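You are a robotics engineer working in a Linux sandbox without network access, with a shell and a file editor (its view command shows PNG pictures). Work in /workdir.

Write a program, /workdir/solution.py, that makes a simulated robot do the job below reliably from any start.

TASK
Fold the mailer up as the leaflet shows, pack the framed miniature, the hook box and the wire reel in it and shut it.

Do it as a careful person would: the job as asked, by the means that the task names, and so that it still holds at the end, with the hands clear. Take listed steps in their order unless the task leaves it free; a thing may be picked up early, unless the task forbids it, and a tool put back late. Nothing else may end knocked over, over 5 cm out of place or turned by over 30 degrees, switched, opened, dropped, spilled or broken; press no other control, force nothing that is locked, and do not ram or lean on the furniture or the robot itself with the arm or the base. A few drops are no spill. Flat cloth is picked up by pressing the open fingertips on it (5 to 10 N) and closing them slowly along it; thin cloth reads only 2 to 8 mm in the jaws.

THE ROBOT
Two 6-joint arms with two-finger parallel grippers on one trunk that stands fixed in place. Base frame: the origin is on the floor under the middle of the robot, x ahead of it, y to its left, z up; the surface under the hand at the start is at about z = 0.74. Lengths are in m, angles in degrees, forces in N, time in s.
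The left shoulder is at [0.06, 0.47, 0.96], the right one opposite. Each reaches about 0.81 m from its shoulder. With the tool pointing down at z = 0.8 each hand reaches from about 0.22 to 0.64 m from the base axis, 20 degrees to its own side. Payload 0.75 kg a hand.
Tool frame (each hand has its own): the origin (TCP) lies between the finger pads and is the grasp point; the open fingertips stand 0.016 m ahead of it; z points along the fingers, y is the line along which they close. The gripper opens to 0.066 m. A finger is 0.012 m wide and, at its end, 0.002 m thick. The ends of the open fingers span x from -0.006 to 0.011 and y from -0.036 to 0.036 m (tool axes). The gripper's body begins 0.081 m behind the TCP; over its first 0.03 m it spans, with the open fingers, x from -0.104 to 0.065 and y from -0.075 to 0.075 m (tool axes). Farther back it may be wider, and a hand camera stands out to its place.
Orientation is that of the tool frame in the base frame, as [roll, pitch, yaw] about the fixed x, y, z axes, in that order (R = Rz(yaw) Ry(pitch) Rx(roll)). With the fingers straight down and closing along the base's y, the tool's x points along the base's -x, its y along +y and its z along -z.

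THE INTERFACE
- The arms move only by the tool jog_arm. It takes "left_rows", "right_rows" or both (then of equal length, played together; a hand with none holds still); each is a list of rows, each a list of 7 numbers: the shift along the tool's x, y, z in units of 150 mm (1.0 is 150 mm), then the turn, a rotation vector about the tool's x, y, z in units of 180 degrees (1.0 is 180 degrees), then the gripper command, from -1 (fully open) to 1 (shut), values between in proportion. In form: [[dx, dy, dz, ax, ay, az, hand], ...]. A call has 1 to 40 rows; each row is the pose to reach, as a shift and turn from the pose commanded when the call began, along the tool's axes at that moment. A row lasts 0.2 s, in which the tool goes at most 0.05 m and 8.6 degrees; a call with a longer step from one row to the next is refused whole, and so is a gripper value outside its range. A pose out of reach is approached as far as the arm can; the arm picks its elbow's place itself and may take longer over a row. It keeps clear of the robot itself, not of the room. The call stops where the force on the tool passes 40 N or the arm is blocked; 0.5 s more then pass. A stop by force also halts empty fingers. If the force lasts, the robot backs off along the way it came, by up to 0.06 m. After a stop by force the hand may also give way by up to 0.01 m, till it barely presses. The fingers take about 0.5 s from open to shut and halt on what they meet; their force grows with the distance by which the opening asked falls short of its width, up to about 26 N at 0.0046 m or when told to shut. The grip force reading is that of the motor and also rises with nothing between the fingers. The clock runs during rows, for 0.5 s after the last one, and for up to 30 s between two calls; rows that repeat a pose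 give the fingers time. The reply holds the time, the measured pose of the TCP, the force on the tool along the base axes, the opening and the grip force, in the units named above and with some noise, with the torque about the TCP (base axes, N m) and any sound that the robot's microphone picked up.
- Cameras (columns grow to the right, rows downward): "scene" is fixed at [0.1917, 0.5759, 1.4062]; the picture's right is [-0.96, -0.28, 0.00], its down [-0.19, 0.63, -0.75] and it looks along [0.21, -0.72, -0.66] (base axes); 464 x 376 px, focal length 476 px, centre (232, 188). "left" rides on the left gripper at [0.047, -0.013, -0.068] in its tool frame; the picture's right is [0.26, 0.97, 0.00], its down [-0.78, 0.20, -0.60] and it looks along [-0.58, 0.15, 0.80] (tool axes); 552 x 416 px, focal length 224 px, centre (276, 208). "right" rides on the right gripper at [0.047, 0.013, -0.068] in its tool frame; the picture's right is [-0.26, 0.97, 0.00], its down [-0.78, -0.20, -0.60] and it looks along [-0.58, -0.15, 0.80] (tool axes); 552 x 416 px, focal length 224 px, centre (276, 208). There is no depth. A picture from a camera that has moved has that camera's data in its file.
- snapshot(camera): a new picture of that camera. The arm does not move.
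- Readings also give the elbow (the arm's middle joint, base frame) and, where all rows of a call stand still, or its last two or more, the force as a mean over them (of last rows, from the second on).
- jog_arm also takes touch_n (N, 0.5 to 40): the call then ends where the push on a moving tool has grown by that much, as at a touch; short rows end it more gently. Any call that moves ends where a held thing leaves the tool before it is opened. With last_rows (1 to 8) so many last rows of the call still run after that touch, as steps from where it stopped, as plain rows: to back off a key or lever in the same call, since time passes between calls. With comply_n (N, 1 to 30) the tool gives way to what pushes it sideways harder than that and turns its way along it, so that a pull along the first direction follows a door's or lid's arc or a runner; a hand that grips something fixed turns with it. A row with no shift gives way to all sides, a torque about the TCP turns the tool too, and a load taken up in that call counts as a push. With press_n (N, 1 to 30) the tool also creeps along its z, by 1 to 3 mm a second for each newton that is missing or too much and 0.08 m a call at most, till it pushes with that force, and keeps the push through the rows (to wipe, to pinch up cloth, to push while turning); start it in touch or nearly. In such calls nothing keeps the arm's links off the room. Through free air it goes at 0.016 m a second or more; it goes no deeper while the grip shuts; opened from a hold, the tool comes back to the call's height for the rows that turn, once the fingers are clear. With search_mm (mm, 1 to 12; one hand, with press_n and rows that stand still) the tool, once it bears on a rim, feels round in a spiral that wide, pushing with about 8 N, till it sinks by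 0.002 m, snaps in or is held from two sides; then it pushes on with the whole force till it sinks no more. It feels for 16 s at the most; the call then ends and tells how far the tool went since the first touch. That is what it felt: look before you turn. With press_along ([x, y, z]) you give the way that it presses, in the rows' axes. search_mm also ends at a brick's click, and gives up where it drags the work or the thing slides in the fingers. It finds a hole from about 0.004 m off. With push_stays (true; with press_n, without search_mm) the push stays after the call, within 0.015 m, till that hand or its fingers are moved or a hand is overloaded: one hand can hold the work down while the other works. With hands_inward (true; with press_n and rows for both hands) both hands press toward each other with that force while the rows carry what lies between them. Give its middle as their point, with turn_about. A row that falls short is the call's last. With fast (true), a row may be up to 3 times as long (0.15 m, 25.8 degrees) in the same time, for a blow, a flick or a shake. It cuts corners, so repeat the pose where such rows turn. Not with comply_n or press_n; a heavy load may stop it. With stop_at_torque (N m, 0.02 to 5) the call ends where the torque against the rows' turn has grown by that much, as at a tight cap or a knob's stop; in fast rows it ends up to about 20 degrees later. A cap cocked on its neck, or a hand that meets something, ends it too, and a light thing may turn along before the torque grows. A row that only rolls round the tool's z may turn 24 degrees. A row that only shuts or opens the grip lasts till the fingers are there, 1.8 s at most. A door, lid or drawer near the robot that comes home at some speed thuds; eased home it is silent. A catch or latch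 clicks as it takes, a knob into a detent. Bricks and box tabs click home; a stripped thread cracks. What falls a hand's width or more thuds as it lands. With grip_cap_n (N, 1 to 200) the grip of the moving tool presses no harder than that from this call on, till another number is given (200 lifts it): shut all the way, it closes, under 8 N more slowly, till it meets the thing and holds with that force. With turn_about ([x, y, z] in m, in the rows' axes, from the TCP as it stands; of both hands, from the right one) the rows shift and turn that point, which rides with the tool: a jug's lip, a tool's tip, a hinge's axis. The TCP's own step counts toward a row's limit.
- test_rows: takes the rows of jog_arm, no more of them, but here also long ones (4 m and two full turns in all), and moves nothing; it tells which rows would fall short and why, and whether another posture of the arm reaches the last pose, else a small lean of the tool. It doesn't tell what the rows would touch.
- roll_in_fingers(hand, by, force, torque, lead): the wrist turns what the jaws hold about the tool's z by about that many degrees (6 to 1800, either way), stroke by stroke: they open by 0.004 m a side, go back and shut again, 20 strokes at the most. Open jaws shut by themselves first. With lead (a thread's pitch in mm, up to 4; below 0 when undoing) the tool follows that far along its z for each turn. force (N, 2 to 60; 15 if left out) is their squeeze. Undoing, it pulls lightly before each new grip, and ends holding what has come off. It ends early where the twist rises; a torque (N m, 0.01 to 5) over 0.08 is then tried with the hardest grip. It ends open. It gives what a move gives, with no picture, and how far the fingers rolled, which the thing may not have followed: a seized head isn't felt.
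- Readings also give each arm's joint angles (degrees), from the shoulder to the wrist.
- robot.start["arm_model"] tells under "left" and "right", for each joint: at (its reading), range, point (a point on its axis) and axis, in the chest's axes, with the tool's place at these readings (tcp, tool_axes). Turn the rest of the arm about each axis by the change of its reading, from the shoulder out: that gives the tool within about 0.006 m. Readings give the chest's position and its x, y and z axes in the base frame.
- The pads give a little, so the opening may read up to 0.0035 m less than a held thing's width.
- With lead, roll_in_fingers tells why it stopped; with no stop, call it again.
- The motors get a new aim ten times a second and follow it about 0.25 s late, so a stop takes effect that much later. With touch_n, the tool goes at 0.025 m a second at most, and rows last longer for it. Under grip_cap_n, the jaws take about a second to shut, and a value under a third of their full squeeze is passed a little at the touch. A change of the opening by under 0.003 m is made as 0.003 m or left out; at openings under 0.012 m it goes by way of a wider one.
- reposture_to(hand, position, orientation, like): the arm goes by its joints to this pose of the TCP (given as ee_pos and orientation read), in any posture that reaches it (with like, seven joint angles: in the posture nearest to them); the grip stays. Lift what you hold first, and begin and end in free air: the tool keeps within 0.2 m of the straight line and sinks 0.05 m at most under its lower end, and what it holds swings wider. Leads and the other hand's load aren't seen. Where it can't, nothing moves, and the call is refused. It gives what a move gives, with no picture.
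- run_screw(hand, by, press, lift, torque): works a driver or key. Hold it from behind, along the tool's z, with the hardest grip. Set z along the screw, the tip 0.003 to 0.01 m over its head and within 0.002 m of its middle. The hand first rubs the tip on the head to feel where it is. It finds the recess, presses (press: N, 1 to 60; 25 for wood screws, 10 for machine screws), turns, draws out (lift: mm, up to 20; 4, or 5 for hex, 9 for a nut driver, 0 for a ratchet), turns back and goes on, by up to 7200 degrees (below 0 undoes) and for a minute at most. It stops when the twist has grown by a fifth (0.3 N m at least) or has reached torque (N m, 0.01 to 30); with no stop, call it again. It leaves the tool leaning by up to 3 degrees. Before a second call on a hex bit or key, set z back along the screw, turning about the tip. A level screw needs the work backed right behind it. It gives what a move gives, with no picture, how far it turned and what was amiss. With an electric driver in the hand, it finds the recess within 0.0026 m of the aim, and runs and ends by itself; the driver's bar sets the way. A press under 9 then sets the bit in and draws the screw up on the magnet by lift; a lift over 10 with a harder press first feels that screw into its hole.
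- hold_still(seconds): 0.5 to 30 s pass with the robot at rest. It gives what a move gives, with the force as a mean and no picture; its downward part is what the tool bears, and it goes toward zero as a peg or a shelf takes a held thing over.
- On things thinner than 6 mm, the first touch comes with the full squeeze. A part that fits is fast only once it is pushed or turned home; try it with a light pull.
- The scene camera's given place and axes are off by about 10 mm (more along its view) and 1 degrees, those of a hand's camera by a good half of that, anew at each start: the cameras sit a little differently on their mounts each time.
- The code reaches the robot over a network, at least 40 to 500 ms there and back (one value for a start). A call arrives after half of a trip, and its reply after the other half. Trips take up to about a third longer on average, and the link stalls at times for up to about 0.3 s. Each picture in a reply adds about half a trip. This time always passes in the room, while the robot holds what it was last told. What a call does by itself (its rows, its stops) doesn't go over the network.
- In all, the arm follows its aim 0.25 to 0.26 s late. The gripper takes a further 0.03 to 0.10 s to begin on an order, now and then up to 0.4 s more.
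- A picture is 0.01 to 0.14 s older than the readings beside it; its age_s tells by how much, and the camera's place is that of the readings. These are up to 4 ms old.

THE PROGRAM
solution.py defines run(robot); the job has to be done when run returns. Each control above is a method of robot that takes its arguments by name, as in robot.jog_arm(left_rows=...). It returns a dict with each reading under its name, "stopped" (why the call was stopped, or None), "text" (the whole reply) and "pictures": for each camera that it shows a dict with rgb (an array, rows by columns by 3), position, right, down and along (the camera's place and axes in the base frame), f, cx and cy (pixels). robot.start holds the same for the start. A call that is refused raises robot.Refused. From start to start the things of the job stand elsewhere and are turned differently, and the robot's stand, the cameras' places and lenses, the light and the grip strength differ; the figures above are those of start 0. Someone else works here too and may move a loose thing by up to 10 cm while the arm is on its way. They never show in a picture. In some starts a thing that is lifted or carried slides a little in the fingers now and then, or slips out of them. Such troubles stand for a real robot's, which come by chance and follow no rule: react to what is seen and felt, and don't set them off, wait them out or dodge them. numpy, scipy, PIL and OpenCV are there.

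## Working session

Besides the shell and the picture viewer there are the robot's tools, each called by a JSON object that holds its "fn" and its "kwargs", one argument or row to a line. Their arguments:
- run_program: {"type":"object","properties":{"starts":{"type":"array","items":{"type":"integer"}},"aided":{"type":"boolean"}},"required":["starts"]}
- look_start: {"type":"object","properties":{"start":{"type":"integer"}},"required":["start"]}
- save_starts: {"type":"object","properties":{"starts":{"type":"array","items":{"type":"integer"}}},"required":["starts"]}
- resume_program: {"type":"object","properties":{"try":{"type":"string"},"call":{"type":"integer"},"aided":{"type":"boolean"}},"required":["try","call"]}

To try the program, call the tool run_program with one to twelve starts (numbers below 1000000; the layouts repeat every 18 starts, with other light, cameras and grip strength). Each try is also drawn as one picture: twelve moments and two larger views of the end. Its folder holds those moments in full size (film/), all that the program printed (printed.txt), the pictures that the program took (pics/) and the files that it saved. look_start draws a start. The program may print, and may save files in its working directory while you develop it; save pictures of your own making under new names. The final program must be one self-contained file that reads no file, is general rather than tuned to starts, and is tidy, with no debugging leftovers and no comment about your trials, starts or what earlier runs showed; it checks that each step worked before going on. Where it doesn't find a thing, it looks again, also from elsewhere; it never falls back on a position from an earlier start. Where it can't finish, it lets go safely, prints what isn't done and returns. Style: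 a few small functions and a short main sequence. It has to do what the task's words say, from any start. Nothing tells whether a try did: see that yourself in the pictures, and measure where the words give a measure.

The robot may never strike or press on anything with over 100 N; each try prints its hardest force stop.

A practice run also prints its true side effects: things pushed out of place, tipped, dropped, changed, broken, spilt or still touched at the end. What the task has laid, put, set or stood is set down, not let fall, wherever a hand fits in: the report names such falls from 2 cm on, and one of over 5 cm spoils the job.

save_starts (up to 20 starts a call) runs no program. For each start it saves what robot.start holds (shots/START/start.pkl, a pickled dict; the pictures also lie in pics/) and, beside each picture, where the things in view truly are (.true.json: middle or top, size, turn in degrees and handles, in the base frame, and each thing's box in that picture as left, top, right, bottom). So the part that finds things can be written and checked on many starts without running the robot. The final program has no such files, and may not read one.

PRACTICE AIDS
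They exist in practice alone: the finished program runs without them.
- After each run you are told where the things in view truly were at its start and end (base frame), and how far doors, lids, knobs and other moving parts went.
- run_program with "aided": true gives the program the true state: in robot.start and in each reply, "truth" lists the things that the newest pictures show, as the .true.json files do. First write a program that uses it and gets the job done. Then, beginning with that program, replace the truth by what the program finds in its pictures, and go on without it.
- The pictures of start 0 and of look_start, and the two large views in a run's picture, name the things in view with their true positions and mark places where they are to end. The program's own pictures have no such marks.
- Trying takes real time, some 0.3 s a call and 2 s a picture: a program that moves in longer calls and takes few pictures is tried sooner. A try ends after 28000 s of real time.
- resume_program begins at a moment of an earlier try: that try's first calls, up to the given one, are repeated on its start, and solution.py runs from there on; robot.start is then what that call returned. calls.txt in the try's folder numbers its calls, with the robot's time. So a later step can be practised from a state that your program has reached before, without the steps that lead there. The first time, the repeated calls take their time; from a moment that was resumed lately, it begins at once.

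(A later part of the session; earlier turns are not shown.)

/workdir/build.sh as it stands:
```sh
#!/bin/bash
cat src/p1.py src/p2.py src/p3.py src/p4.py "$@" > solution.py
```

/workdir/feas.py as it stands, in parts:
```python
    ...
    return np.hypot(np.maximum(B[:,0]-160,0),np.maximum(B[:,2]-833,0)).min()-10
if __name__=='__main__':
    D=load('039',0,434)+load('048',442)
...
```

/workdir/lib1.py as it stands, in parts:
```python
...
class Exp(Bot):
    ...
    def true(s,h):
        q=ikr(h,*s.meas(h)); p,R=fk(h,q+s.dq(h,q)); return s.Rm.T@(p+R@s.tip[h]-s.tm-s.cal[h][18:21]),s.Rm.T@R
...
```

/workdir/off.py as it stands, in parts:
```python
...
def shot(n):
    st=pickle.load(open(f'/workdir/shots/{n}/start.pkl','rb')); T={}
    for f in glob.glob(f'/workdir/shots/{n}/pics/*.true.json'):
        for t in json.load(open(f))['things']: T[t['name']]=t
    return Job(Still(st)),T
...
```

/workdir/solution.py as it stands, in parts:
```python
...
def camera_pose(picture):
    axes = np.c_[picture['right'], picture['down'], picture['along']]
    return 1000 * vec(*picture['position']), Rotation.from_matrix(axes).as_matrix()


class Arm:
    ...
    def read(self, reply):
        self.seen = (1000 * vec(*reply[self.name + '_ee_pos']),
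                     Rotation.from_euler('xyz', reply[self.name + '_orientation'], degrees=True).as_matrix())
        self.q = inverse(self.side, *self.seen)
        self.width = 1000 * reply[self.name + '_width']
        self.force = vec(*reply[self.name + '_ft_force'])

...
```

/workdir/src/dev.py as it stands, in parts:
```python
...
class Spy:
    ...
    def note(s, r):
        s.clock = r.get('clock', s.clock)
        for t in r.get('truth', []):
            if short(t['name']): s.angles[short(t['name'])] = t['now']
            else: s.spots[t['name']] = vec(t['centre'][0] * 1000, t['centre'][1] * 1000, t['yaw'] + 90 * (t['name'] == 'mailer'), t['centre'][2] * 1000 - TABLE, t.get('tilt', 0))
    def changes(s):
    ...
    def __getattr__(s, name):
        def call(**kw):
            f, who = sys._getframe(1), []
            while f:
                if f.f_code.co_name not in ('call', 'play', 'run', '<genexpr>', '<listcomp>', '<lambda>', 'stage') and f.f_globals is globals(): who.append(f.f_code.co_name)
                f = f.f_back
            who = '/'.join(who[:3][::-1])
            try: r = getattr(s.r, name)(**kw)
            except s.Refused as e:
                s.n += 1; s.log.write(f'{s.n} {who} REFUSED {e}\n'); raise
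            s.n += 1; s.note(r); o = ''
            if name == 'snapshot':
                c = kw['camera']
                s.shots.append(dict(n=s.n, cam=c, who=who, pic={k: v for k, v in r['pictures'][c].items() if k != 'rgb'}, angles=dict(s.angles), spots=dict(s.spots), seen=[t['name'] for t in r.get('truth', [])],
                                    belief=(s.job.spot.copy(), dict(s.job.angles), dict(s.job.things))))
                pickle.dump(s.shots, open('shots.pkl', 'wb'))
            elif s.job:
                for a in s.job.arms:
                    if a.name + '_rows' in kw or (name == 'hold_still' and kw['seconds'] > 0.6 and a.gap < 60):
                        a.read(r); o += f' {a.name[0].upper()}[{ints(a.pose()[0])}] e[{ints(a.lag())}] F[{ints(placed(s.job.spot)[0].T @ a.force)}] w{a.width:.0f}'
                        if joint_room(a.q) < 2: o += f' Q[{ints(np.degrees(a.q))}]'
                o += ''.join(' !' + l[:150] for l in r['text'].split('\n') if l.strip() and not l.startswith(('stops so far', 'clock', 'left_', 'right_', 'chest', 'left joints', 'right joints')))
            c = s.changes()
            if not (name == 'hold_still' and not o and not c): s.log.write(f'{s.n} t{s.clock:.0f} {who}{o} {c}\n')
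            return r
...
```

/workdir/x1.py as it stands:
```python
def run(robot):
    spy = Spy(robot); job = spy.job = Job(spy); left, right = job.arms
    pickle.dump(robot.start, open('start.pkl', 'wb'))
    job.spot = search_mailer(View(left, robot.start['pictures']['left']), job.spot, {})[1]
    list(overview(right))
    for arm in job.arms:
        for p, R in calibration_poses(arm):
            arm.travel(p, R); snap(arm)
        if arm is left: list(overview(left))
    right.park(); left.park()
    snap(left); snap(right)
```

{"fn": "run_program", "kwargs": {
  "starts": [1,4,5,6,11,14,15,17],
  "aided": true
}}

```text
start 1: the program crashed; ended at 0 s after 0 calls; force stops 0; side effects: none; picture: runs/051_start1/film.png
truly, at the start (base frame, m): mailer middle [0.355, -0.106, 0.741], turned -110.0 degrees; framed miniature middle [0.609, 0.253, 0.748], turned 102.0 degrees; mailer inside top [0.359, -0.108, 0.743], turned -110.0 degrees; hook box middle [0.546, -0.343, 0.748], turned 56.0 degrees; wire reel middle [0.325, -0.419, 0.748], turned 32.0 degrees; mailer left front ear middle [0.318, 0.038, 0.741], turned to -0.0 degrees (shut 90.0, open 0.0); mailer left outer wall middle [0.401, 0.021, 0.741], turned to -0.0 degrees (shut 90.0, open 0.0); mailer left wall top middle [0.412, 0.053, 0.741], turned to 0.0 degrees (shut 90.0, open 0.0); mailer left inner wall middle [0.424, 0.086, 0.741], turned to 0.0 degrees (shut 90.0, open 0.0); mailer front wall middle [0.275, -0.078, 0.741], turned to -0.0 degrees (shut 90.0, open 0.0); mailer left back ear middle [0.476, -0.018, 0.741], turned to 0.0 degrees (shut 90.0, open 0.0); mailer right lid wing middle [0.476, -0.272, 0.741], turned to 0.0 degrees (shut 90.0, open 0.0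); mailer back wall middle [0.436, -0.135, 0.741], turned to -0.0 degrees (shut 90.0, open 0.0); mailer right back ear middle [0.393, -0.251, 0.741], turned to 0.0 degrees (shut 90.0, open 0.0); mailer left lid wing middle [0.554, -0.055, 0.741], turned to 0.0 degrees (shut 90.0, open 0.0); mailer right wall top middle [0.298, -0.266, 0.741], turned to 0.0 degrees (shut 90.0, open 0.0)
truly, at the end (base frame, m): mailer middle [0.355, -0.106, 0.741], turned -110.0 degrees; framed miniature middle [0.609, 0.253, 0.748], turned 102.0 degrees; mailer inside top [0.359, -0.108, 0.743], turned -110.0 degrees; hook box middle [0.546, -0.343, 0.748], turned 56.0 degrees; wire reel middle [0.325, -0.419, 0.748], turned 32.0 degrees; mailer left front ear middle [0.318, 0.038, 0.741], turned to -0.0 degrees (shut 90.0, open 0.0); mailer left outer wall middle [0.401, 0.021, 0.741], turned to -0.0 degrees (shut 90.0, open 0.0); mailer left wall top middle [0.412, 0.053, 0.741], turned to 0.0 degrees (shut 90.0, open 0.0); mailer left inner wall middle [0.424, 0.086, 0.741], turned to 0.0 degrees (shut 90.0, open 0.0); mailer front wall middle [0.275, -0.078, 0.741], turned to -0.0 degrees (shut 90.0, open 0.0); mailer left back ear middle [0.476, -0.018, 0.741], turned to 0.0 degrees (shut 90.0, open 0.0); mailer right lid wing middle [0.476, -0.272, 0.741], turned to 0.0 degrees (shut 90.0, open 0.0); mailer back wall middle [0.436, -0.135, 0.741], turned to -0.0 degrees (shut 90.0, open 0.0); mailer right back ear middle [0.393, -0.251, 0.741], turned to 0.0 degrees (shut 90.0, open 0.0); mailer left lid wing middle [0.554, -0.055, 0.741], turned to 0.0 degrees (shut 90.0, open 0.0); mailer right wall top middle [0.298, -0.266, 0.741], turned to 0.0 degrees (shut 90.0, open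 0.0)
truly, parts that move: mailer left front ear turns from 90 (shut) to 0 (open) degrees: -0 at the start, -0 to -0 on the way, -0 at the end; mailer left outer wall turns from 90 (shut) to 0 (open) degrees: -0 at the start, -0 to -0 on the way, -0 at the end; mailer left wall top turns from 90 (shut) to 0 (open) degrees: 0 at the start, 0 to 0 on the way, 0 at the end; mailer left inner wall turns from 90 (shut) to 0 (open) degrees: 0 at the start, 0 to 0 on the way, 0 at the end; mailer front wall turns from 90 (shut) to 0 (open) degrees: -0 at the start, -0 to -0 on the way, -0 at the end; mailer left back ear turns from 90 (shut) to 0 (open) degrees: 0 at the start, 0 to 0 on the way, 0 at the end; mailer right lid wing turns from 90 (shut) to 0 (open) degrees: 0 at the start, 0 to 0 on the way, 0 at the end; mailer back wall turns from 90 (shut) to 0 (open) degrees: -0 at the start, -0 to -0 on the way, -0 at the end
Traceback (most recent call last):
  File "solution.py", line 914, in run
    spy = Spy(robot); job = spy.job = Job(spy); left, right = job.arms
  File "solution.py", line 869, in __init__
    s.log = open('log.txt', 'w', buffering=1); s.note(robot.start)
                                               ~~~~~~^^^^^^^^^^^^^
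  File "solution.py", line 873, in note
    if short(t['name']): s.angles[short(t['name'])] = t['now']
                                                      ~^^^^^^^
KeyError: 'now'

start 4: the program crashed; ended at 0 s after 0 calls; force stops 0; side effects: none; picture: runs/051_start4/film.png
truly, at the start (base frame, m): mailer middle [0.361, -0.108, 0.741], turned -70.0 degrees; framed miniature middle [0.476, 0.288, 0.748], turned 160.0 degrees; mailer inside top [0.365, -0.106, 0.743], turned -70.0 degrees; hook box middle [0.583, -0.372, 0.748], turned 49.0 degrees; wire reel middle [0.451, -0.389, 0.748], turned 88.0 degrees; mailer right inner wall middle [0.432, -0.299, 0.741], turned to 0.0 degrees (shut 90.0, open 0.0); mailer right front ear middle [0.325, -0.253, 0.741], turned to -0.0 degrees (shut 90.0, open 0.0); mailer right wall top middle [0.42, -0.267, 0.741], turned to 0.0 degrees (shut 90.0, open 0.0); mailer right outer wall middle [0.408, -0.234, 0.741], turned to -0.0 degrees (shut 90.0, open 0.0); mailer left wall top middle [0.302, 0.052, 0.741], turned to 0.0 degrees (shut 90.0, open 0.0); mailer left outer wall middle [0.314, 0.019, 0.741], turned to -0.0 degrees (shut 90.0, open 0.0); mailer left inner wall middle [0.29, 0.084, 0.741], turned to 0.0 degrees (shut 90.0, open 0.0); mailer left front ear middle [0.239, -0.021, 0.741], turned to -0.0 degrees (shut 90.0, open 0.0); mailer right back ear middle [0.483, -0.194, 0.741], turned to 0.0 degrees (shut 90.0, open 0.0); mailer left back ear middle [0.397, 0.038, 0.741], turned to 0.0 degrees (shut 90.0, open 0.0); mailer front wall middle [0.281, -0.137, 0.741], turned to -0.0 degrees (shut 90.0, open 0.0)
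truly, at the end (base frame, m): mailer middle [0.361, -0.108, 0.741], turned -70.0 degrees; framed miniature middle [0.476, 0.288, 0.748], turned 160.0 degrees; mailer inside top [0.365, -0.106, 0.743], turned -70.0 degrees; hook box middle [0.583, -0.372, 0.748], turned 49.0 degrees; wire reel middle [0.451, -0.389, 0.748], turned 88.0 degrees; mailer right inner wall middle [0.432, -0.299, 0.741], turned to 0.0 degrees (shut 90.0, open 0.0); mailer right front ear middle [0.325, -0.253, 0.741], turned to -0.0 degrees (shut 90.0, open 0.0); mailer right wall top middle [0.42, -0.267, 0.741], turned to 0.0 degrees (shut 90.0, open 0.0); mailer right outer wall middle [0.408, -0.234, 0.741], turned to -0.0 degrees (shut 90.0, open 0.0); mailer left wall top middle [0.302, 0.052, 0.741], turned to 0.0 degrees (shut 90.0, open 0.0); mailer left outer wall middle [0.314, 0.019, 0.741], turned to -0.0 degrees (shut 90.0, open 0.0); mailer left inner wall middle [0.29, 0.084, 0.741], turned to 0.0 degrees (shut 90.0, open 0.0); mailer left front ear middle [0.239, -0.021, 0.741], turned to -0.0 degrees (shut 90.0, open 0.0); mailer right back ear middle [0.483, -0.194, 0.741], turned to 0.0 degrees (shut 90.0, open 0.0); mailer left back ear middle [0.397, 0.038, 0.741], turned to 0.0 degrees (shut 90.0, open 0.0); mailer front wall middle [0.281, -0.137, 0.741], turned to -0.0 degrees (shut 90.0, open 0.0)
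truly, parts that move: mailer right inner wall turns from 90 (shut) to 0 (open) degrees: 0 at the start, 0 to 0 on the way, 0 at the end; mailer right front ear turns from 90 (shut) to 0 (open) degrees: -0 at the start, -0 to -0 on the way, -0 at the end; mailer right wall top turns from 90 (shut) to 0 (open) degrees: 0 at the start, 0 to 0 on the way, 0 at the end; mailer right outer wall turns from 90 (shut) to 0 (open) degrees: -0 at the start, -0 to -0 on the way, -0 at the end; mailer left wall top turns from 90 (shut) to 0 (open) degrees: 0 at the start, 0 to 0 on the way, 0 at the end; mailer left outer wall turns from 90 (shut) to 0 (open) degrees: -0 at the start, -0 to -0 on the way, -0 at the end; mailer left inner wall turns from 90 (shut) to 0 (open) degrees: 0 at the start, 0 to 0 on the way, 0 at the end; mailer left front ear turns from 90 (shut) to 0 (open) degrees: -0 at the start, -0 to -0 on the way, -0 at the end
Traceback (most recent call last):
  File "solution.py", line 914, in run
    spy = Spy(robot); job = spy.job = Job(spy); left, right = job.arms
  File "solution.py", line 869, in __init__
    s.log = open('log.txt', 'w', buffering=1); s.note(robot.start)
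                                               ~~~~~~^^^^^^^^^^^^^
  File "solution.py", line 873, in note
    if short(t['name']): s.angles[short(t['name'])] = t['now']
                                                      ~^^^^^^^
KeyError: 'now'

start 5: the program crashed; ended at 0 s after 0 calls; force stops 0; side effects: none; picture: runs/051_start5/film.png
truly, at the start (base frame, m): mailer middle [0.289, -0.073, 0.741], turned -79.0 degrees; framed miniature middle [0.417, 0.254, 0.748], turned -23.0 degrees; mailer inside top [0.293, -0.072, 0.743], turned -79.0 degrees; hook box middle [0.593, -0.318, 0.748], turned -97.0 degrees; wire reel middle [0.441, -0.28, 0.748], turned 117.0 degrees; mailer left back ear middle [0.347, 0.065, 0.741], turned to 0.0 degrees (shut 90.0, open 0.0); mailer left outer wall middle [0.263, 0.059, 0.741], turned to -0.0 degrees (shut 90.0, open 0.0); mailer left lid wing middle [0.433, 0.073, 0.741], turned to 0.0 degrees (shut 90.0, open 0.0); mailer left wall top middle [0.256, 0.093, 0.741], turned to 0.0 degrees (shut 90.0, open 0.0); mailer back wall middle [0.373, -0.056, 0.741], turned to -0.0 degrees (shut 90.0, open 0.0); mailer left inner wall middle [0.249, 0.127, 0.741], turned to 0.0 degrees (shut 90.0, open 0.0); mailer lid middle [0.456, -0.04, 0.741], turned to -0.0 degrees (shut 90.0, open 0.0); mailer left front ear middle [0.182, 0.031, 0.741], turned to -0.0 degrees (shut 90.0, open 0.0); mailer right back ear middle [0.396, -0.178, 0.741], turned to 0.0 degrees (shut 90.0, open 0.0); mailer right wall top middle [0.323, -0.24, 0.741], turned to 0.0 degrees (shut 90.0, open 0.0); mailer right inner wall middle [0.33, -0.273, 0.741], turned to 0.0 degrees (shut 90.0, open 0.0)
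truly, at the end (base frame, m): mailer middle [0.289, -0.073, 0.741], turned -79.0 degrees; framed miniature middle [0.417, 0.254, 0.748], turned -23.0 degrees; mailer inside top [0.293, -0.072, 0.743], turned -79.0 degrees; hook box middle [0.593, -0.318, 0.748], turned -97.0 degrees; wire reel middle [0.441, -0.28, 0.748], turned 117.0 degrees; mailer left back ear middle [0.347, 0.065, 0.741], turned to 0.0 degrees (shut 90.0, open 0.0); mailer left outer wall middle [0.263, 0.059, 0.741], turned to -0.0 degrees (shut 90.0, open 0.0); mailer left lid wing middle [0.433, 0.073, 0.741], turned to 0.0 degrees (shut 90.0, open 0.0); mailer left wall top middle [0.256, 0.093, 0.741], turned to 0.0 degrees (shut 90.0, open 0.0); mailer back wall middle [0.373, -0.056, 0.741], turned to -0.0 degrees (shut 90.0, open 0.0); mailer left inner wall middle [0.249, 0.127, 0.741], turned to 0.0 degrees (shut 90.0, open 0.0); mailer lid middle [0.456, -0.04, 0.741], turned to -0.0 degrees (shut 90.0, open 0.0); mailer left front ear middle [0.182, 0.031, 0.741], turned to -0.0 degrees (shut 90.0, open 0.0); mailer right back ear middle [0.396, -0.178, 0.741], turned to 0.0 degrees (shut 90.0, open 0.0); mailer right wall top middle [0.323, -0.24, 0.741], turned to 0.0 degrees (shut 90.0, open 0.0); mailer right inner wall middle [0.33, -0.273, 0.741], turned to 0.0 degrees (shut 90.0, open 0.0)
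truly, parts that move: mailer left back ear turns from 90 (shut) to 0 (open) degrees: 0 at the start, 0 to 0 on the way, 0 at the end; mailer left outer wall turns from 90 (shut) to 0 (open) degrees: -0 at the start, -0 to -0 on the way, -0 at the end; mailer left lid wing turns from 90 (shut) to 0 (open) degrees: 0 at the start, 0 to 0 on the way, 0 at the end; mailer left wall top turns from 90 (shut) to 0 (open) degrees: 0 at the start, 0 to 0 on the way, 0 at the end; mailer back wall turns from 90 (shut) to 0 (open) degrees: -0 at the start, -0 to -0 on the way, -0 at the end; mailer left inner wall turns from 90 (shut) to 0 (open) degrees: 0 at the start, 0 to 0 on the way, 0 at the end; mailer lid turns from 90 (shut) to 0 (open) degrees: -0 at the start, -0 to -0 on the way, -0 at the end; mailer left front ear turns from 90 (shut) to 0 (open) degrees: -0 at the start, -0 to -0 on the way, -0 at the end
Traceback (most recent call last):
  File "solution.py", line 914, in run
    spy = Spy(robot); job = spy.job = Job(spy); left, right = job.arms
  File "solution.py", line 869, in __init__
    s.log = open('log.txt', 'w', buffering=1); s.note(robot.start)
                                               ~~~~~~^^^^^^^^^^^^^
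  File "solution.py", line 873, in note
    if short(t['name']): s.angles[short(t['name'])] = t['now']
                                                      ~^^^^^^^
KeyError: 'now'

start 6: the program crashed; ended at 0 s after 0 calls; force stops 0; side effects: none; picture: runs/051_start6/film.png
truly, at the start (base frame, m): mailer middle [0.343, -0.057, 0.741], turned -118.0 degrees; framed miniature middle [0.51, 0.313, 0.748], turned 76.0 degrees; mailer inside top [0.347, -0.059, 0.743], turned -118.0 degrees; hook box middle [0.515, -0.392, 0.748], turned 169.0 degrees; wire reel middle [0.599, -0.282, 0.748], turned -99.0 degrees; mailer left front ear middle [0.328, 0.092, 0.741], turned to -0.0 degrees (shut 90.0, open 0.0); mailer left outer wall middle [0.408, 0.062, 0.741], turned to -0.0 degrees (shut 90.0, open 0.0); mailer left wall top middle [0.424, 0.092, 0.741], turned to 0.0 degrees (shut 90.0, open 0.0); mailer front wall middle [0.268, -0.016, 0.741], turned to -0.0 degrees (shut 90.0, open 0.0); mailer left inner wall middle [0.441, 0.122, 0.741], turned to 0.0 degrees (shut 90.0, open 0.0); mailer left back ear middle [0.476, 0.012, 0.741], turned to 0.0 degrees (shut 90.0, open 0.0); mailer back wall middle [0.419, -0.098, 0.741], turned to -0.0 degrees (shut 90.0, open 0.0); mailer right lid wing middle [0.437, -0.239, 0.741], turned to 0.0 degrees (shut 90.0, open 0.0); mailer right back ear middle [0.358, -0.206, 0.741], turned to 0.0 degrees (shut 90.0, open 0.0); mailer left lid wing middle [0.547, -0.037, 0.741], turned to 0.0 degrees (shut 90.0, open 0.0); mailer right front ear middle [0.21, -0.126, 0.741], turned to -0.0 degrees (shut 90.0, open 0.0)
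truly, at the end (base frame, m): mailer middle [0.343, -0.057, 0.741], turned -118.0 degrees; framed miniature middle [0.51, 0.313, 0.748], turned 76.0 degrees; mailer inside top [0.347, -0.059, 0.743], turned -118.0 degrees; hook box middle [0.515, -0.392, 0.748], turned 169.0 degrees; wire reel middle [0.599, -0.282, 0.748], turned -99.0 degrees; mailer left front ear middle [0.328, 0.092, 0.741], turned to -0.0 degrees (shut 90.0, open 0.0); mailer left outer wall middle [0.408, 0.062, 0.741], turned to -0.0 degrees (shut 90.0, open 0.0); mailer left wall top middle [0.424, 0.092, 0.741], turned to 0.0 degrees (shut 90.0, open 0.0); mailer front wall middle [0.268, -0.016, 0.741], turned to -0.0 degrees (shut 90.0, open 0.0); mailer left inner wall middle [0.441, 0.122, 0.741], turned to 0.0 degrees (shut 90.0, open 0.0); mailer left back ear middle [0.476, 0.012, 0.741], turned to 0.0 degrees (shut 90.0, open 0.0); mailer back wall middle [0.419, -0.098, 0.741], turned to -0.0 degrees (shut 90.0, open 0.0); mailer right lid wing middle [0.437, -0.239, 0.741], turned to 0.0 degrees (shut 90.0, open 0.0); mailer right back ear middle [0.358, -0.206, 0.741], turned to 0.0 degrees (shut 90.0, open 0.0); mailer left lid wing middle [0.547, -0.037, 0.741], turned to 0.0 degrees (shut 90.0, open 0.0); mailer right front ear middle [0.21, -0.126, 0.741], turned to -0.0 degrees (shut 90.0, open 0.0)
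truly, parts that move: mailer left front ear turns from 90 (shut) to 0 (open) degrees: -0 at the start, -0 to -0 on the way, -0 at the end; mailer left outer wall turns from 90 (shut) to 0 (open) degrees: -0 at the start, -0 to -0 on the way, -0 at the end; mailer left wall top turns from 90 (shut) to 0 (open) degrees: 0 at the start, 0 to 0 on the way, 0 at the end; mailer front wall turns from 90 (shut) to 0 (open) degrees: -0 at the start, -0 to -0 on the way, -0 at the end; mailer left inner wall turns from 90 (shut) to 0 (open) degrees: 0 at the start, 0 to 0 on the way, 0 at the end; mailer left back ear turns from 90 (shut) to 0 (open) degrees: 0 at the start, 0 to 0 on the way, 0 at the end; mailer back wall turns from 90 (shut) to 0 (open) degrees: -0 at the start, -0 to -0 on the way, -0 at the end; mailer right lid wing turns from 90 (shut) to 0 (open) degrees: 0 at the start, 0 to 0 on the way, 0 at the end
Traceback (most recent call last):
  File "solution.py", line 914, in run
    spy = Spy(robot); job = spy.job = Job(spy); left, right = job.arms
  File "solution.py", line 869, in __init__
    s.log = open('log.txt', 'w', buffering=1); s.note(robot.start)
                                               ~~~~~~^^^^^^^^^^^^^
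  File "solution.py", line 873, in note
    if short(t['name']): s.angles[short(t['name'])] = t['now']
                                                      ~^^^^^^^
KeyError: 'now'

start 11: the program crashed; ended at 0 s after 0 calls; force stops 0; side effects: none; picture: runs/051_start11/film.png
truly, at the start (base frame, m): mailer middle [0.376, 0.04, 0.741], turned -100.0 degrees; framed miniature middle [0.559, 0.278, 0.748], turned -90.0 degrees; mailer inside top [0.38, 0.039, 0.743], turned -100.0 degrees; hook box middle [0.418, -0.303, 0.748], turned 45.0 degrees; wire reel middle [0.321, -0.324, 0.748], turned -10.0 degrees; mailer left front ear middle [0.315, 0.176, 0.741], turned to -0.0 degrees (shut 90.0, open 0.0); mailer front wall middle [0.292, 0.055, 0.741], turned to 0.0 degrees (shut 90.0, open 0.0); mailer left outer wall middle [0.4, 0.173, 0.741], turned to -0.0 degrees (shut 90.0, open 0.0); mailer left wall top middle [0.406, 0.207, 0.741], turned to 0.0 degrees (shut 90.0, open 0.0); mailer right inner wall middle [0.341, -0.161, 0.741], turned to 0.0 degrees (shut 90.0, open 0.0); mailer left inner wall middle [0.412, 0.241, 0.741], turned to 0.0 degrees (shut 90.0, open 0.0); mailer right wall top middle [0.347, -0.127, 0.741], turned to 0.0 degrees (shut 90.0, open 0.0); mailer left back ear middle [0.481, 0.147, 0.741], turned to 0.0 degrees (shut 90.0, open 0.0); mailer back wall middle [0.461, 0.025, 0.741], turned to -0.0 degrees (shut 90.0, open 0.0); mailer right back ear middle [0.438, -0.096, 0.741], turned to 0.0 degrees (shut 90.0, open 0.0); mailer right outer wall middle [0.353, -0.093, 0.741], turned to -0.0 degrees (shut 90.0, open 0.0)
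truly, at the end (base frame, m): mailer middle [0.376, 0.04, 0.741], turned -100.0 degrees; framed miniature middle [0.559, 0.278, 0.748], turned -90.0 degrees; mailer inside top [0.38, 0.039, 0.743], turned -100.0 degrees; hook box middle [0.418, -0.303, 0.748], turned 45.0 degrees; wire reel middle [0.321, -0.324, 0.748], turned -10.0 degrees; mailer left front ear middle [0.315, 0.176, 0.741], turned to -0.0 degrees (shut 90.0, open 0.0); mailer front wall middle [0.292, 0.055, 0.741], turned to 0.0 degrees (shut 90.0, open 0.0); mailer left outer wall middle [0.4, 0.173, 0.741], turned to -0.0 degrees (shut 90.0, open 0.0); mailer left wall top middle [0.406, 0.207, 0.741], turned to 0.0 degrees (shut 90.0, open 0.0); mailer right inner wall middle [0.341, -0.161, 0.741], turned to 0.0 degrees (shut 90.0, open 0.0); mailer left inner wall middle [0.412, 0.241, 0.741], turned to 0.0 degrees (shut 90.0, open 0.0); mailer right wall top middle [0.347, -0.127, 0.741], turned to 0.0 degrees (shut 90.0, open 0.0); mailer left back ear middle [0.481, 0.147, 0.741], turned to 0.0 degrees (shut 90.0, open 0.0); mailer back wall middle [0.461, 0.025, 0.741], turned to -0.0 degrees (shut 90.0, open 0.0); mailer right back ear middle [0.438, -0.096, 0.741], turned to 0.0 degrees (shut 90.0, open 0.0); mailer right outer wall middle [0.353, -0.093, 0.741], turned to -0.0 degrees (shut 90.0, open 0.0)
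truly, parts that move: mailer left front ear turns from 90 (shut) to 0 (open) degrees: -0 at the start, -0 to -0 on the way, -0 at the end; mailer front wall turns from 90 (shut) to 0 (open) degrees: 0 at the start, 0 to 0 on the way, 0 at the end; mailer left outer wall turns from 90 (shut) to 0 (open) degrees: -0 at the start, -0 to -0 on the way, -0 at the end; mailer left wall top turns from 90 (shut) to 0 (open) degrees: 0 at the start, 0 to 0 on the way, 0 at the end; mailer right inner wall turns from 90 (shut) to 0 (open) degrees: 0 at the start, 0 to 0 on the way, 0 at the end; mailer left inner wall turns from 90 (shut) to 0 (open) degrees: 0 at the start, 0 to 0 on the way, 0 at the end; mailer right wall top turns from 90 (shut) to 0 (open) degrees: 0 at the start, 0 to 0 on the way, 0 at the end; mailer left back ear turns from 90 (shut) to 0 (open) degrees: 0 at the start, 0 to 0 on the way, 0 at the end
Traceback (most recent call last):
  File "solution.py", line 914, in run
    spy = Spy(robot); job = spy.job = Job(spy); left, right = job.arms
  File "solution.py", line 869, in __init__
    s.log = open('log.txt', 'w', buffering=1); s.note(robot.start)
                                               ~~~~~~^^^^^^^^^^^^^
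  File "solution.py", line 873, in note
    if short(t['name']): s.angles[short(t['name'])] = t['now']
                                                      ~^^^^^^^
KeyError: 'now'

start 14: the program crashed; ended at 0 s after 0 calls; force stops 0; side effects: none; picture: runs/051_start14/film.png
truly, at the start (base frame, m): mailer middle [0.412, -0.097, 0.741], turned -129.0 degrees; framed miniature middle [0.705, 0.265, 0.748], turned 75.0 degrees; mailer inside top [0.415, -0.099, 0.743], turned -129.0 degrees; hook box middle [0.404, -0.448, 0.748], turned 110.0 degrees; wire reel middle [0.568, -0.389, 0.748], turned 67.0 degrees; mailer front wall middle [0.346, -0.043, 0.741], turned to 0.0 degrees (shut 90.0, open 0.0); mailer left front ear middle [0.424, 0.053, 0.741], turned to -0.0 degrees (shut 90.0, open 0.0); mailer left outer wall middle [0.496, 0.009, 0.741], turned to -0.0 degrees (shut 90.0, open 0.0); mailer right back ear middle [0.401, -0.246, 0.741], turned to 0.0 degrees (shut 90.0, open 0.0); mailer left wall top middle [0.518, 0.036, 0.741], turned to 0.0 degrees (shut 90.0, open 0.0); mailer right inner wall middle [0.285, -0.256, 0.741], turned to 0.0 degrees (shut 90.0, open 0.0); mailer right wall top middle [0.306, -0.229, 0.741], turned to 0.0 degrees (shut 90.0, open 0.0); mailer right front ear middle [0.269, -0.141, 0.741], turned to -0.0 degrees (shut 90.0, open 0.0); mailer right lid wing middle [0.473, -0.292, 0.741], turned to 0.0 degrees (shut 90.0, open 0.0); mailer right outer wall middle [0.328, -0.202, 0.741], turned to -0.0 degrees (shut 90.0, open 0.0); mailer left inner wall middle [0.54, 0.063, 0.741], turned to 0.0 degrees (shut 90.0, open 0.0)
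truly, at the end (base frame, m): mailer middle [0.412, -0.097, 0.741], turned -129.0 degrees; framed miniature middle [0.705, 0.265, 0.748], turned 75.0 degrees; mailer inside top [0.415, -0.099, 0.743], turned -129.0 degrees; hook box middle [0.404, -0.448, 0.748], turned 110.0 degrees; wire reel middle [0.568, -0.389, 0.748], turned 67.0 degrees; mailer front wall middle [0.346, -0.043, 0.741], turned to 0.0 degrees (shut 90.0, open 0.0); mailer left front ear middle [0.424, 0.053, 0.741], turned to -0.0 degrees (shut 90.0, open 0.0); mailer left outer wall middle [0.496, 0.009, 0.741], turned to -0.0 degrees (shut 90.0, open 0.0); mailer right back ear middle [0.401, -0.246, 0.741], turned to 0.0 degrees (shut 90.0, open 0.0); mailer left wall top middle [0.518, 0.036, 0.741], turned to 0.0 degrees (shut 90.0, open 0.0); mailer right inner wall middle [0.285, -0.256, 0.741], turned to 0.0 degrees (shut 90.0, open 0.0); mailer right wall top middle [0.306, -0.229, 0.741], turned to 0.0 degrees (shut 90.0, open 0.0); mailer right front ear middle [0.269, -0.141, 0.741], turned to -0.0 degrees (shut 90.0, open 0.0); mailer right lid wing middle [0.473, -0.292, 0.741], turned to 0.0 degrees (shut 90.0, open 0.0); mailer right outer wall middle [0.328, -0.202, 0.741], turned to -0.0 degrees (shut 90.0, open 0.0); mailer left inner wall middle [0.54, 0.063, 0.741], turned to 0.0 degrees (shut 90.0, open 0.0)
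truly, parts that move: mailer front wall turns from 90 (shut) to 0 (open) degrees: 0 at the start, 0 to 0 on the way, 0 at the end; mailer left front ear turns from 90 (shut) to 0 (open) degrees: -0 at the start, -0 to -0 on the way, -0 at the end; mailer left outer wall turns from 90 (shut) to 0 (open) degrees: -0 at the start, -0 to -0 on the way, -0 at the end; mailer right back ear turns from 90 (shut) to 0 (open) degrees: 0 at the start, 0 to 0 on the way, 0 at the end; mailer left wall top turns from 90 (shut) to 0 (open) degrees: 0 at the start, 0 to 0 on the way, 0 at the end; mailer right inner wall turns from 90 (shut) to 0 (open) degrees: 0 at the start, 0 to 0 on the way, 0 at the end; mailer right wall top turns from 90 (shut) to 0 (open) degrees: 0 at the start, 0 to 0 on the way, 0 at the end; mailer right front ear turns from 90 (shut) to 0 (open) degrees: -0 at the start, -0 to -0 on the way, -0 at the end
Traceback (most recent call last):
  File "solution.py", line 914, in run
    spy = Spy(robot); job = spy.job = Job(spy); left, right = job.arms
  File "solution.py", line 869, in __init__
    s.log = open('log.txt', 'w', buffering=1); s.note(robot.start)
                                               ~~~~~~^^^^^^^^^^^^^
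  File "solution.py", line 873, in note
    if short(t['name']): s.angles[short(t['name'])] = t['now']
                                                      ~^^^^^^^
KeyError: 'now'

start 15: the program crashed; ended at 0 s after 0 calls; force stops 0; side effects: none; picture: runs/051_start15/film.png
truly, at the start (base frame, m): mailer middle [0.335, -0.147, 0.741], turned -87.0 degrees; framed miniature middle [0.483, 0.092, 0.748], turned -121.0 degrees; mailer inside top [0.339, -0.147, 0.743], turned -87.0 degrees; hook box middle [0.387, -0.427, 0.748], turned 168.0 degrees; wire reel middle [0.491, -0.365, 0.748], turned -72.0 degrees; mailer left outer wall middle [0.329, -0.012, 0.741], turned to -0.0 degrees (shut 90.0, open 0.0); mailer left wall top middle [0.327, 0.022, 0.741], turned to 0.0 degrees (shut 90.0, open 0.0); mailer left front ear middle [0.245, -0.028, 0.741], turned to -0.0 degrees (shut 90.0, open 0.0); mailer left inner wall middle [0.325, 0.057, 0.741], turned to 0.0 degrees (shut 90.0, open 0.0); mailer right wall top middle [0.343, -0.317, 0.741], turned to 0.0 degrees (shut 90.0, open 0.0); mailer left back ear middle [0.413, -0.02, 0.741], turned to 0.0 degrees (shut 90.0, open 0.0); mailer right inner wall middle [0.345, -0.351, 0.741], turned to 0.0 degrees (shut 90.0, open 0.0); mailer right outer wall middle [0.341, -0.282, 0.741], turned to -0.0 degrees (shut 90.0, open 0.0); mailer right front ear middle [0.257, -0.275, 0.741], turned to -0.0 degrees (shut 90.0, open 0.0); mailer front wall middle [0.25, -0.151, 0.741], turned to 0.0 degrees (shut 90.0, open 0.0); mailer right back ear middle [0.425, -0.267, 0.741], turned to 0.0 degrees (shut 90.0, open 0.0)
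truly, at the end (base frame, m): mailer middle [0.335, -0.147, 0.741], turned -87.0 degrees; framed miniature middle [0.483, 0.092, 0.748], turned -121.0 degrees; mailer inside top [0.339, -0.147, 0.743], turned -87.0 degrees; hook box middle [0.387, -0.427, 0.748], turned 168.0 degrees; wire reel middle [0.491, -0.365, 0.748], turned -72.0 degrees; mailer left outer wall middle [0.329, -0.012, 0.741], turned to -0.0 degrees (shut 90.0, open 0.0); mailer left wall top middle [0.327, 0.022, 0.741], turned to 0.0 degrees (shut 90.0, open 0.0); mailer left front ear middle [0.245, -0.028, 0.741], turned to -0.0 degrees (shut 90.0, open 0.0); mailer left inner wall middle [0.325, 0.057, 0.741], turned to 0.0 degrees (shut 90.0, open 0.0); mailer right wall top middle [0.343, -0.317, 0.741], turned to 0.0 degrees (shut 90.0, open 0.0); mailer left back ear middle [0.413, -0.02, 0.741], turned to 0.0 degrees (shut 90.0, open 0.0); mailer right inner wall middle [0.345, -0.351, 0.741], turned to 0.0 degrees (shut 90.0, open 0.0); mailer right outer wall middle [0.341, -0.282, 0.741], turned to -0.0 degrees (shut 90.0, open 0.0); mailer right front ear middle [0.257, -0.275, 0.741], turned to -0.0 degrees (shut 90.0, open 0.0); mailer front wall middle [0.25, -0.151, 0.741], turned to 0.0 degrees (shut 90.0, open 0.0); mailer right back ear middle [0.425, -0.267, 0.741], turned to 0.0 degrees (shut 90.0, open 0.0)
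truly, parts that move: mailer left outer wall turns from 90 (shut) to 0 (open) degrees: -0 at the start, -0 to -0 on the way, -0 at the end; mailer left wall top turns from 90 (shut) to 0 (open) degrees: 0 at the start, 0 to 0 on the way, 0 at the end; mailer left front ear turns from 90 (shut) to 0 (open) degrees: -0 at the start, -0 to -0 on the way, -0 at the end; mailer left inner wall turns from 90 (shut) to 0 (open) degrees: 0 at the start, 0 to 0 on the way, 0 at the end; mailer right wall top turns from 90 (shut) to 0 (open) degrees: 0 at the start, 0 to 0 on the way, 0 at the end; mailer left back ear turns from 90 (shut) to 0 (open) degrees: 0 at the start, 0 to 0 on the way, 0 at the end; mailer right inner wall turns from 90 (shut) to 0 (open) degrees: 0 at the start, 0 to 0 on the way, 0 at the end; mailer right outer wall turns from 90 (shut) to 0 (open) degrees: -0 at the start, -0 to -0 on the way, -0 at the end
Traceback (most recent call last):
  File "solution.py", line 914, in run
    spy = Spy(robot); job = spy.job = Job(spy); left, right = job.arms
  File "solution.py", line 869, in __init__
    s.log = open('log.txt', 'w', buffering=1); s.note(robot.start)
                                               ~~~~~~^^^^^^^^^^^^^
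  File "solution.py", line 873, in note
    if short(t['name']): s.angles[short(t['name'])] = t['now']
                                                      ~^^^^^^^
KeyError: 'now'

start 17: the program crashed; ended at 0 s after 0 calls; force stops 0; side effects: none; picture: runs/051_start17/film.png
truly, at the start (base frame, m): mailer middle [0.344, -0.122, 0.741], turned -89.0 degrees; framed miniature middle [0.445, 0.293, 0.748], turned 122.0 degrees; mailer inside top [0.348, -0.122, 0.743], turned -89.0 degrees; hook box middle [0.68, -0.395, 0.748], turned -20.0 degrees; wire reel middle [0.645, -0.297, 0.748], turned -63.0 degrees; mailer right inner wall middle [0.346, -0.326, 0.741], turned to 0.0 degrees (shut 90.0, open 0.0); mailer right wall top middle [0.346, -0.292, 0.741], turned to 0.0 degrees (shut 90.0, open 0.0); mailer left wall top middle [0.343, 0.048, 0.741], turned to 0.0 degrees (shut 90.0, open 0.0); mailer right outer wall middle [0.345, -0.257, 0.741], turned to -0.0 degrees (shut 90.0, open 0.0); mailer left outer wall middle [0.343, 0.013, 0.741], turned to -0.0 degrees (shut 90.0, open 0.0); mailer left inner wall middle [0.342, 0.082, 0.741], turned to 0.0 degrees (shut 90.0, open 0.0); mailer right back ear middle [0.429, -0.245, 0.741], turned to 0.0 degrees (shut 90.0, open 0.0); mailer left back ear middle [0.427, 0.002, 0.741], turned to 0.0 degrees (shut 90.0, open 0.0); mailer left front ear middle [0.259, 0.001, 0.741], turned to -0.0 degrees (shut 90.0, open 0.0); mailer right lid wing middle [0.515, -0.236, 0.741], turned to 0.0 degrees (shut 90.0, open 0.0); mailer left lid wing middle [0.513, -0.005, 0.741], turned to 0.0 degrees (shut 90.0, open 0.0)
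truly, at the end (base frame, m): mailer middle [0.344, -0.122, 0.741], turned -89.0 degrees; framed miniature middle [0.445, 0.293, 0.748], turned 122.0 degrees; mailer inside top [0.348, -0.122, 0.743], turned -89.0 degrees; hook box middle [0.68, -0.395, 0.748], turned -20.0 degrees; wire reel middle [0.645, -0.297, 0.748], turned -63.0 degrees; mailer right inner wall middle [0.346, -0.326, 0.741], turned to 0.0 degrees (shut 90.0, open 0.0); mailer right wall top middle [0.346, -0.292, 0.741], turned to 0.0 degrees (shut 90.0, open 0.0); mailer left wall top middle [0.343, 0.048, 0.741], turned to 0.0 degrees (shut 90.0, open 0.0); mailer right outer wall middle [0.345, -0.257, 0.741], turned to -0.0 degrees (shut 90.0, open 0.0); mailer left outer wall middle [0.343, 0.013, 0.741], turned to -0.0 degrees (shut 90.0, open 0.0); mailer left inner wall middle [0.342, 0.082, 0.741], turned to 0.0 degrees (shut 90.0, open 0.0); mailer right back ear middle [0.429, -0.245, 0.741], turned to 0.0 degrees (shut 90.0, open 0.0); mailer left back ear middle [0.427, 0.002, 0.741], turned to 0.0 degrees (shut 90.0, open 0.0); mailer left front ear middle [0.259, 0.001, 0.741], turned to -0.0 degrees (shut 90.0, open 0.0); mailer right lid wing middle [0.515, -0.236, 0.741], turned to 0.0 degrees (shut 90.0, open 0.0); mailer left lid wing middle [0.513, -0.005, 0.741], turned to 0.0 degrees (shut 90.0, open 0.0)
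truly, parts that move: mailer right inner wall turns from 90 (shut) to 0 (open) degrees: 0 at the start, 0 to 0 on the way, 0 at the end; mailer right wall top turns from 90 (shut) to 0 (open) degrees: 0 at the start, 0 to 0 on the way, 0 at the end; mailer left wall top turns from 90 (shut) to 0 (open) degrees: 0 at the start, 0 to 0 on the way, 0 at the end; mailer right outer wall turns from 90 (shut) to 0 (open) degrees: -0 at the start, -0 to -0 on the way, -0 at the end; mailer left outer wall turns from 90 (shut) to 0 (open) degrees: -0 at the start, -0 to -0 on the way, -0 at the end; mailer left inner wall turns from 90 (shut) to 0 (open) degrees: 0 at the start, 0 to 0 on the way, 0 at the end; mailer right back ear turns from 90 (shut) to 0 (open) degrees: 0 at the start, 0 to 0 on the way, 0 at the end; mailer left back ear turns from 90 (shut) to 0 (open) degrees: 0 at the start, 0 to 0 on the way, 0 at the end
Traceback (most recent call last):
  File "solution.py", line 914, in run
    spy = Spy(robot); job = spy.job = Job(spy); left, right = job.arms
  File "solution.py", line 869, in __init__
    s.log = open('log.txt', 'w', buffering=1); s.note(robot.start)
                                               ~~~~~~^^^^^^^^^^^^^
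  File "solution.py", line 873, in note
    if short(t['name']): s.angles[short(t['name'])] = t['now']
                                                      ~^^^^^^^
KeyError: 'now'
```

```bash
cd /workdir; sed -i "s/if short(t\['name'\]): s.angles\[short(t\['name'\])\] = t\['now'\]/if 'now' in t: s.angles[short(t['name'])] = t['now']/; s/            else: s.spots\[t\['name'\]\] = vec/            elif not short(t['name']): s.spots[t['name']] = vec/" src/dev.py
cat > fake.py <<'E'
"""kinematic stand-in for the robot: python3 fake.py START [solution file]"""
import sys,os,pickle,glob,json,numpy as np,runpy
from scipy.spatial.transform import Rotation as Ro
class Fake:
    class Refused(Exception): pass
    def __init__(s,n,G):
        s.G=G; s.start=pickle.load(open(f'/workdir/shots/{n}/start.pkl','rb')); T={}
        for f in glob.glob(f'/workdir/shots/{n}/pics/*.true.json'):
            for t in json.load(open(f))['things']: T[t['name']]=t
        s.start['truth']=s.truth=list(T.values()); s.clock=0; s.cmd={}; s.w={}; s.mount={}; s.rows=[]
        for h in ('left','right'):
            p,R=np.array(s.start[h+'_ee_pos']),Ro.from_euler('xyz',s.start[h+'_orientation'],degrees=True).as_matrix(); s.cmd[h]=p,R; s.w[h]=.066
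            c=s.start['pictures'][h]; s.mount[h]=R.T@(c['position']-p),R.T@np.c_[c['right'],c['down'],c['along']]
    def at(s,h):
        G=s.G; sd=1 if h=='left' else -1; p,R=s.cmd[h]; q=G['inverse'](sd,p*1000,R); t=G['loads'](q)
        p,R=G['forward'](sd,q+np.radians(np.array([0,.2,-.25,0,-.05,0])+t*[0,.129,.245,.7,.45,0])); return p/1000,R
    def reply(s):
        r=dict(clock=s.clock,stopped=None,text='',truth=s.truth,pictures={})
        for h in s.cmd:
            p,R=s.at(h); r.update({h+'_ee_pos':p,h+'_orientation':Ro.from_matrix(R).as_euler('xyz',degrees=True),h+'_width':max(s.w[h],.002),h+'_ft_force':[0,0,0]})
        return r
    def jog_arm(s,**k):
        for h in s.cmd:
            rows=k.get(h+'_rows')
            if not rows: continue
            assert 1<=len(rows)<=40; p0,R0=p,R=s.cmd[h]
            for r in rows:
                assert abs(r[6])<=1,r
                p1,R1=p0+R0@np.array(r[:3])*.15,R0@Ro.from_rotvec(np.array(r[3:6])*np.pi).as_matrix()
                if np.linalg.norm(p1-p)>.05 or Ro.from_matrix(R.T@R1).magnitude()>np.radians(8.6): raise s.Refused(f'long row {np.linalg.norm(p1-p):.3f} {np.degrees(Ro.from_matrix(R.T@R1).magnitude()):.1f}')
                p,R=p1,R1
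            s.cmd[h]=p,R; s.w[h]=.033*(1-r[6]); s.clock+=.2*len(rows)+.8
        return s.reply()
    def reposture_to(s,hand,position,orientation): s.cmd[hand]=np.array(position),Ro.from_euler('xyz',orientation,degrees=True).as_matrix(); return s.reply()
    def hold_still(s,seconds): assert .5<=seconds<=30; s.clock+=seconds+.3; return s.reply()
    def snapshot(s,camera):
        p,R=s.at(camera); A=R@s.mount[camera][1]; s.clock+=.5
        return dict(text='',stopped=None,truth=s.truth,pictures={camera:dict(s.start['pictures'][camera],position=p+R@s.mount[camera][0],right=A[:,0],down=A[:,1],along=A[:,2])})
def load(f='/workdir/solution.py'):
    G={'__name__':'solution'}; exec(compile(open(f).read(),f,'exec'),G); return G
if __name__=='__main__':
    G=load(); os.makedirs('/tmp/fk',exist_ok=True); os.chdir('/tmp/fk'); r=Fake(int(sys.argv[1]),G); G['run'](r); print('clock',r.clock)
E
./build.sh src/dev.py x1.py; python3 fake.py 14; tail -3 /tmp/fk/log.txt; grep -c Q /tmp/fk/log.txt
```

```text
clock 142.19999999999996
116 t140 park/settle 
118 t140 snap 
120 t142 snap 
0
```

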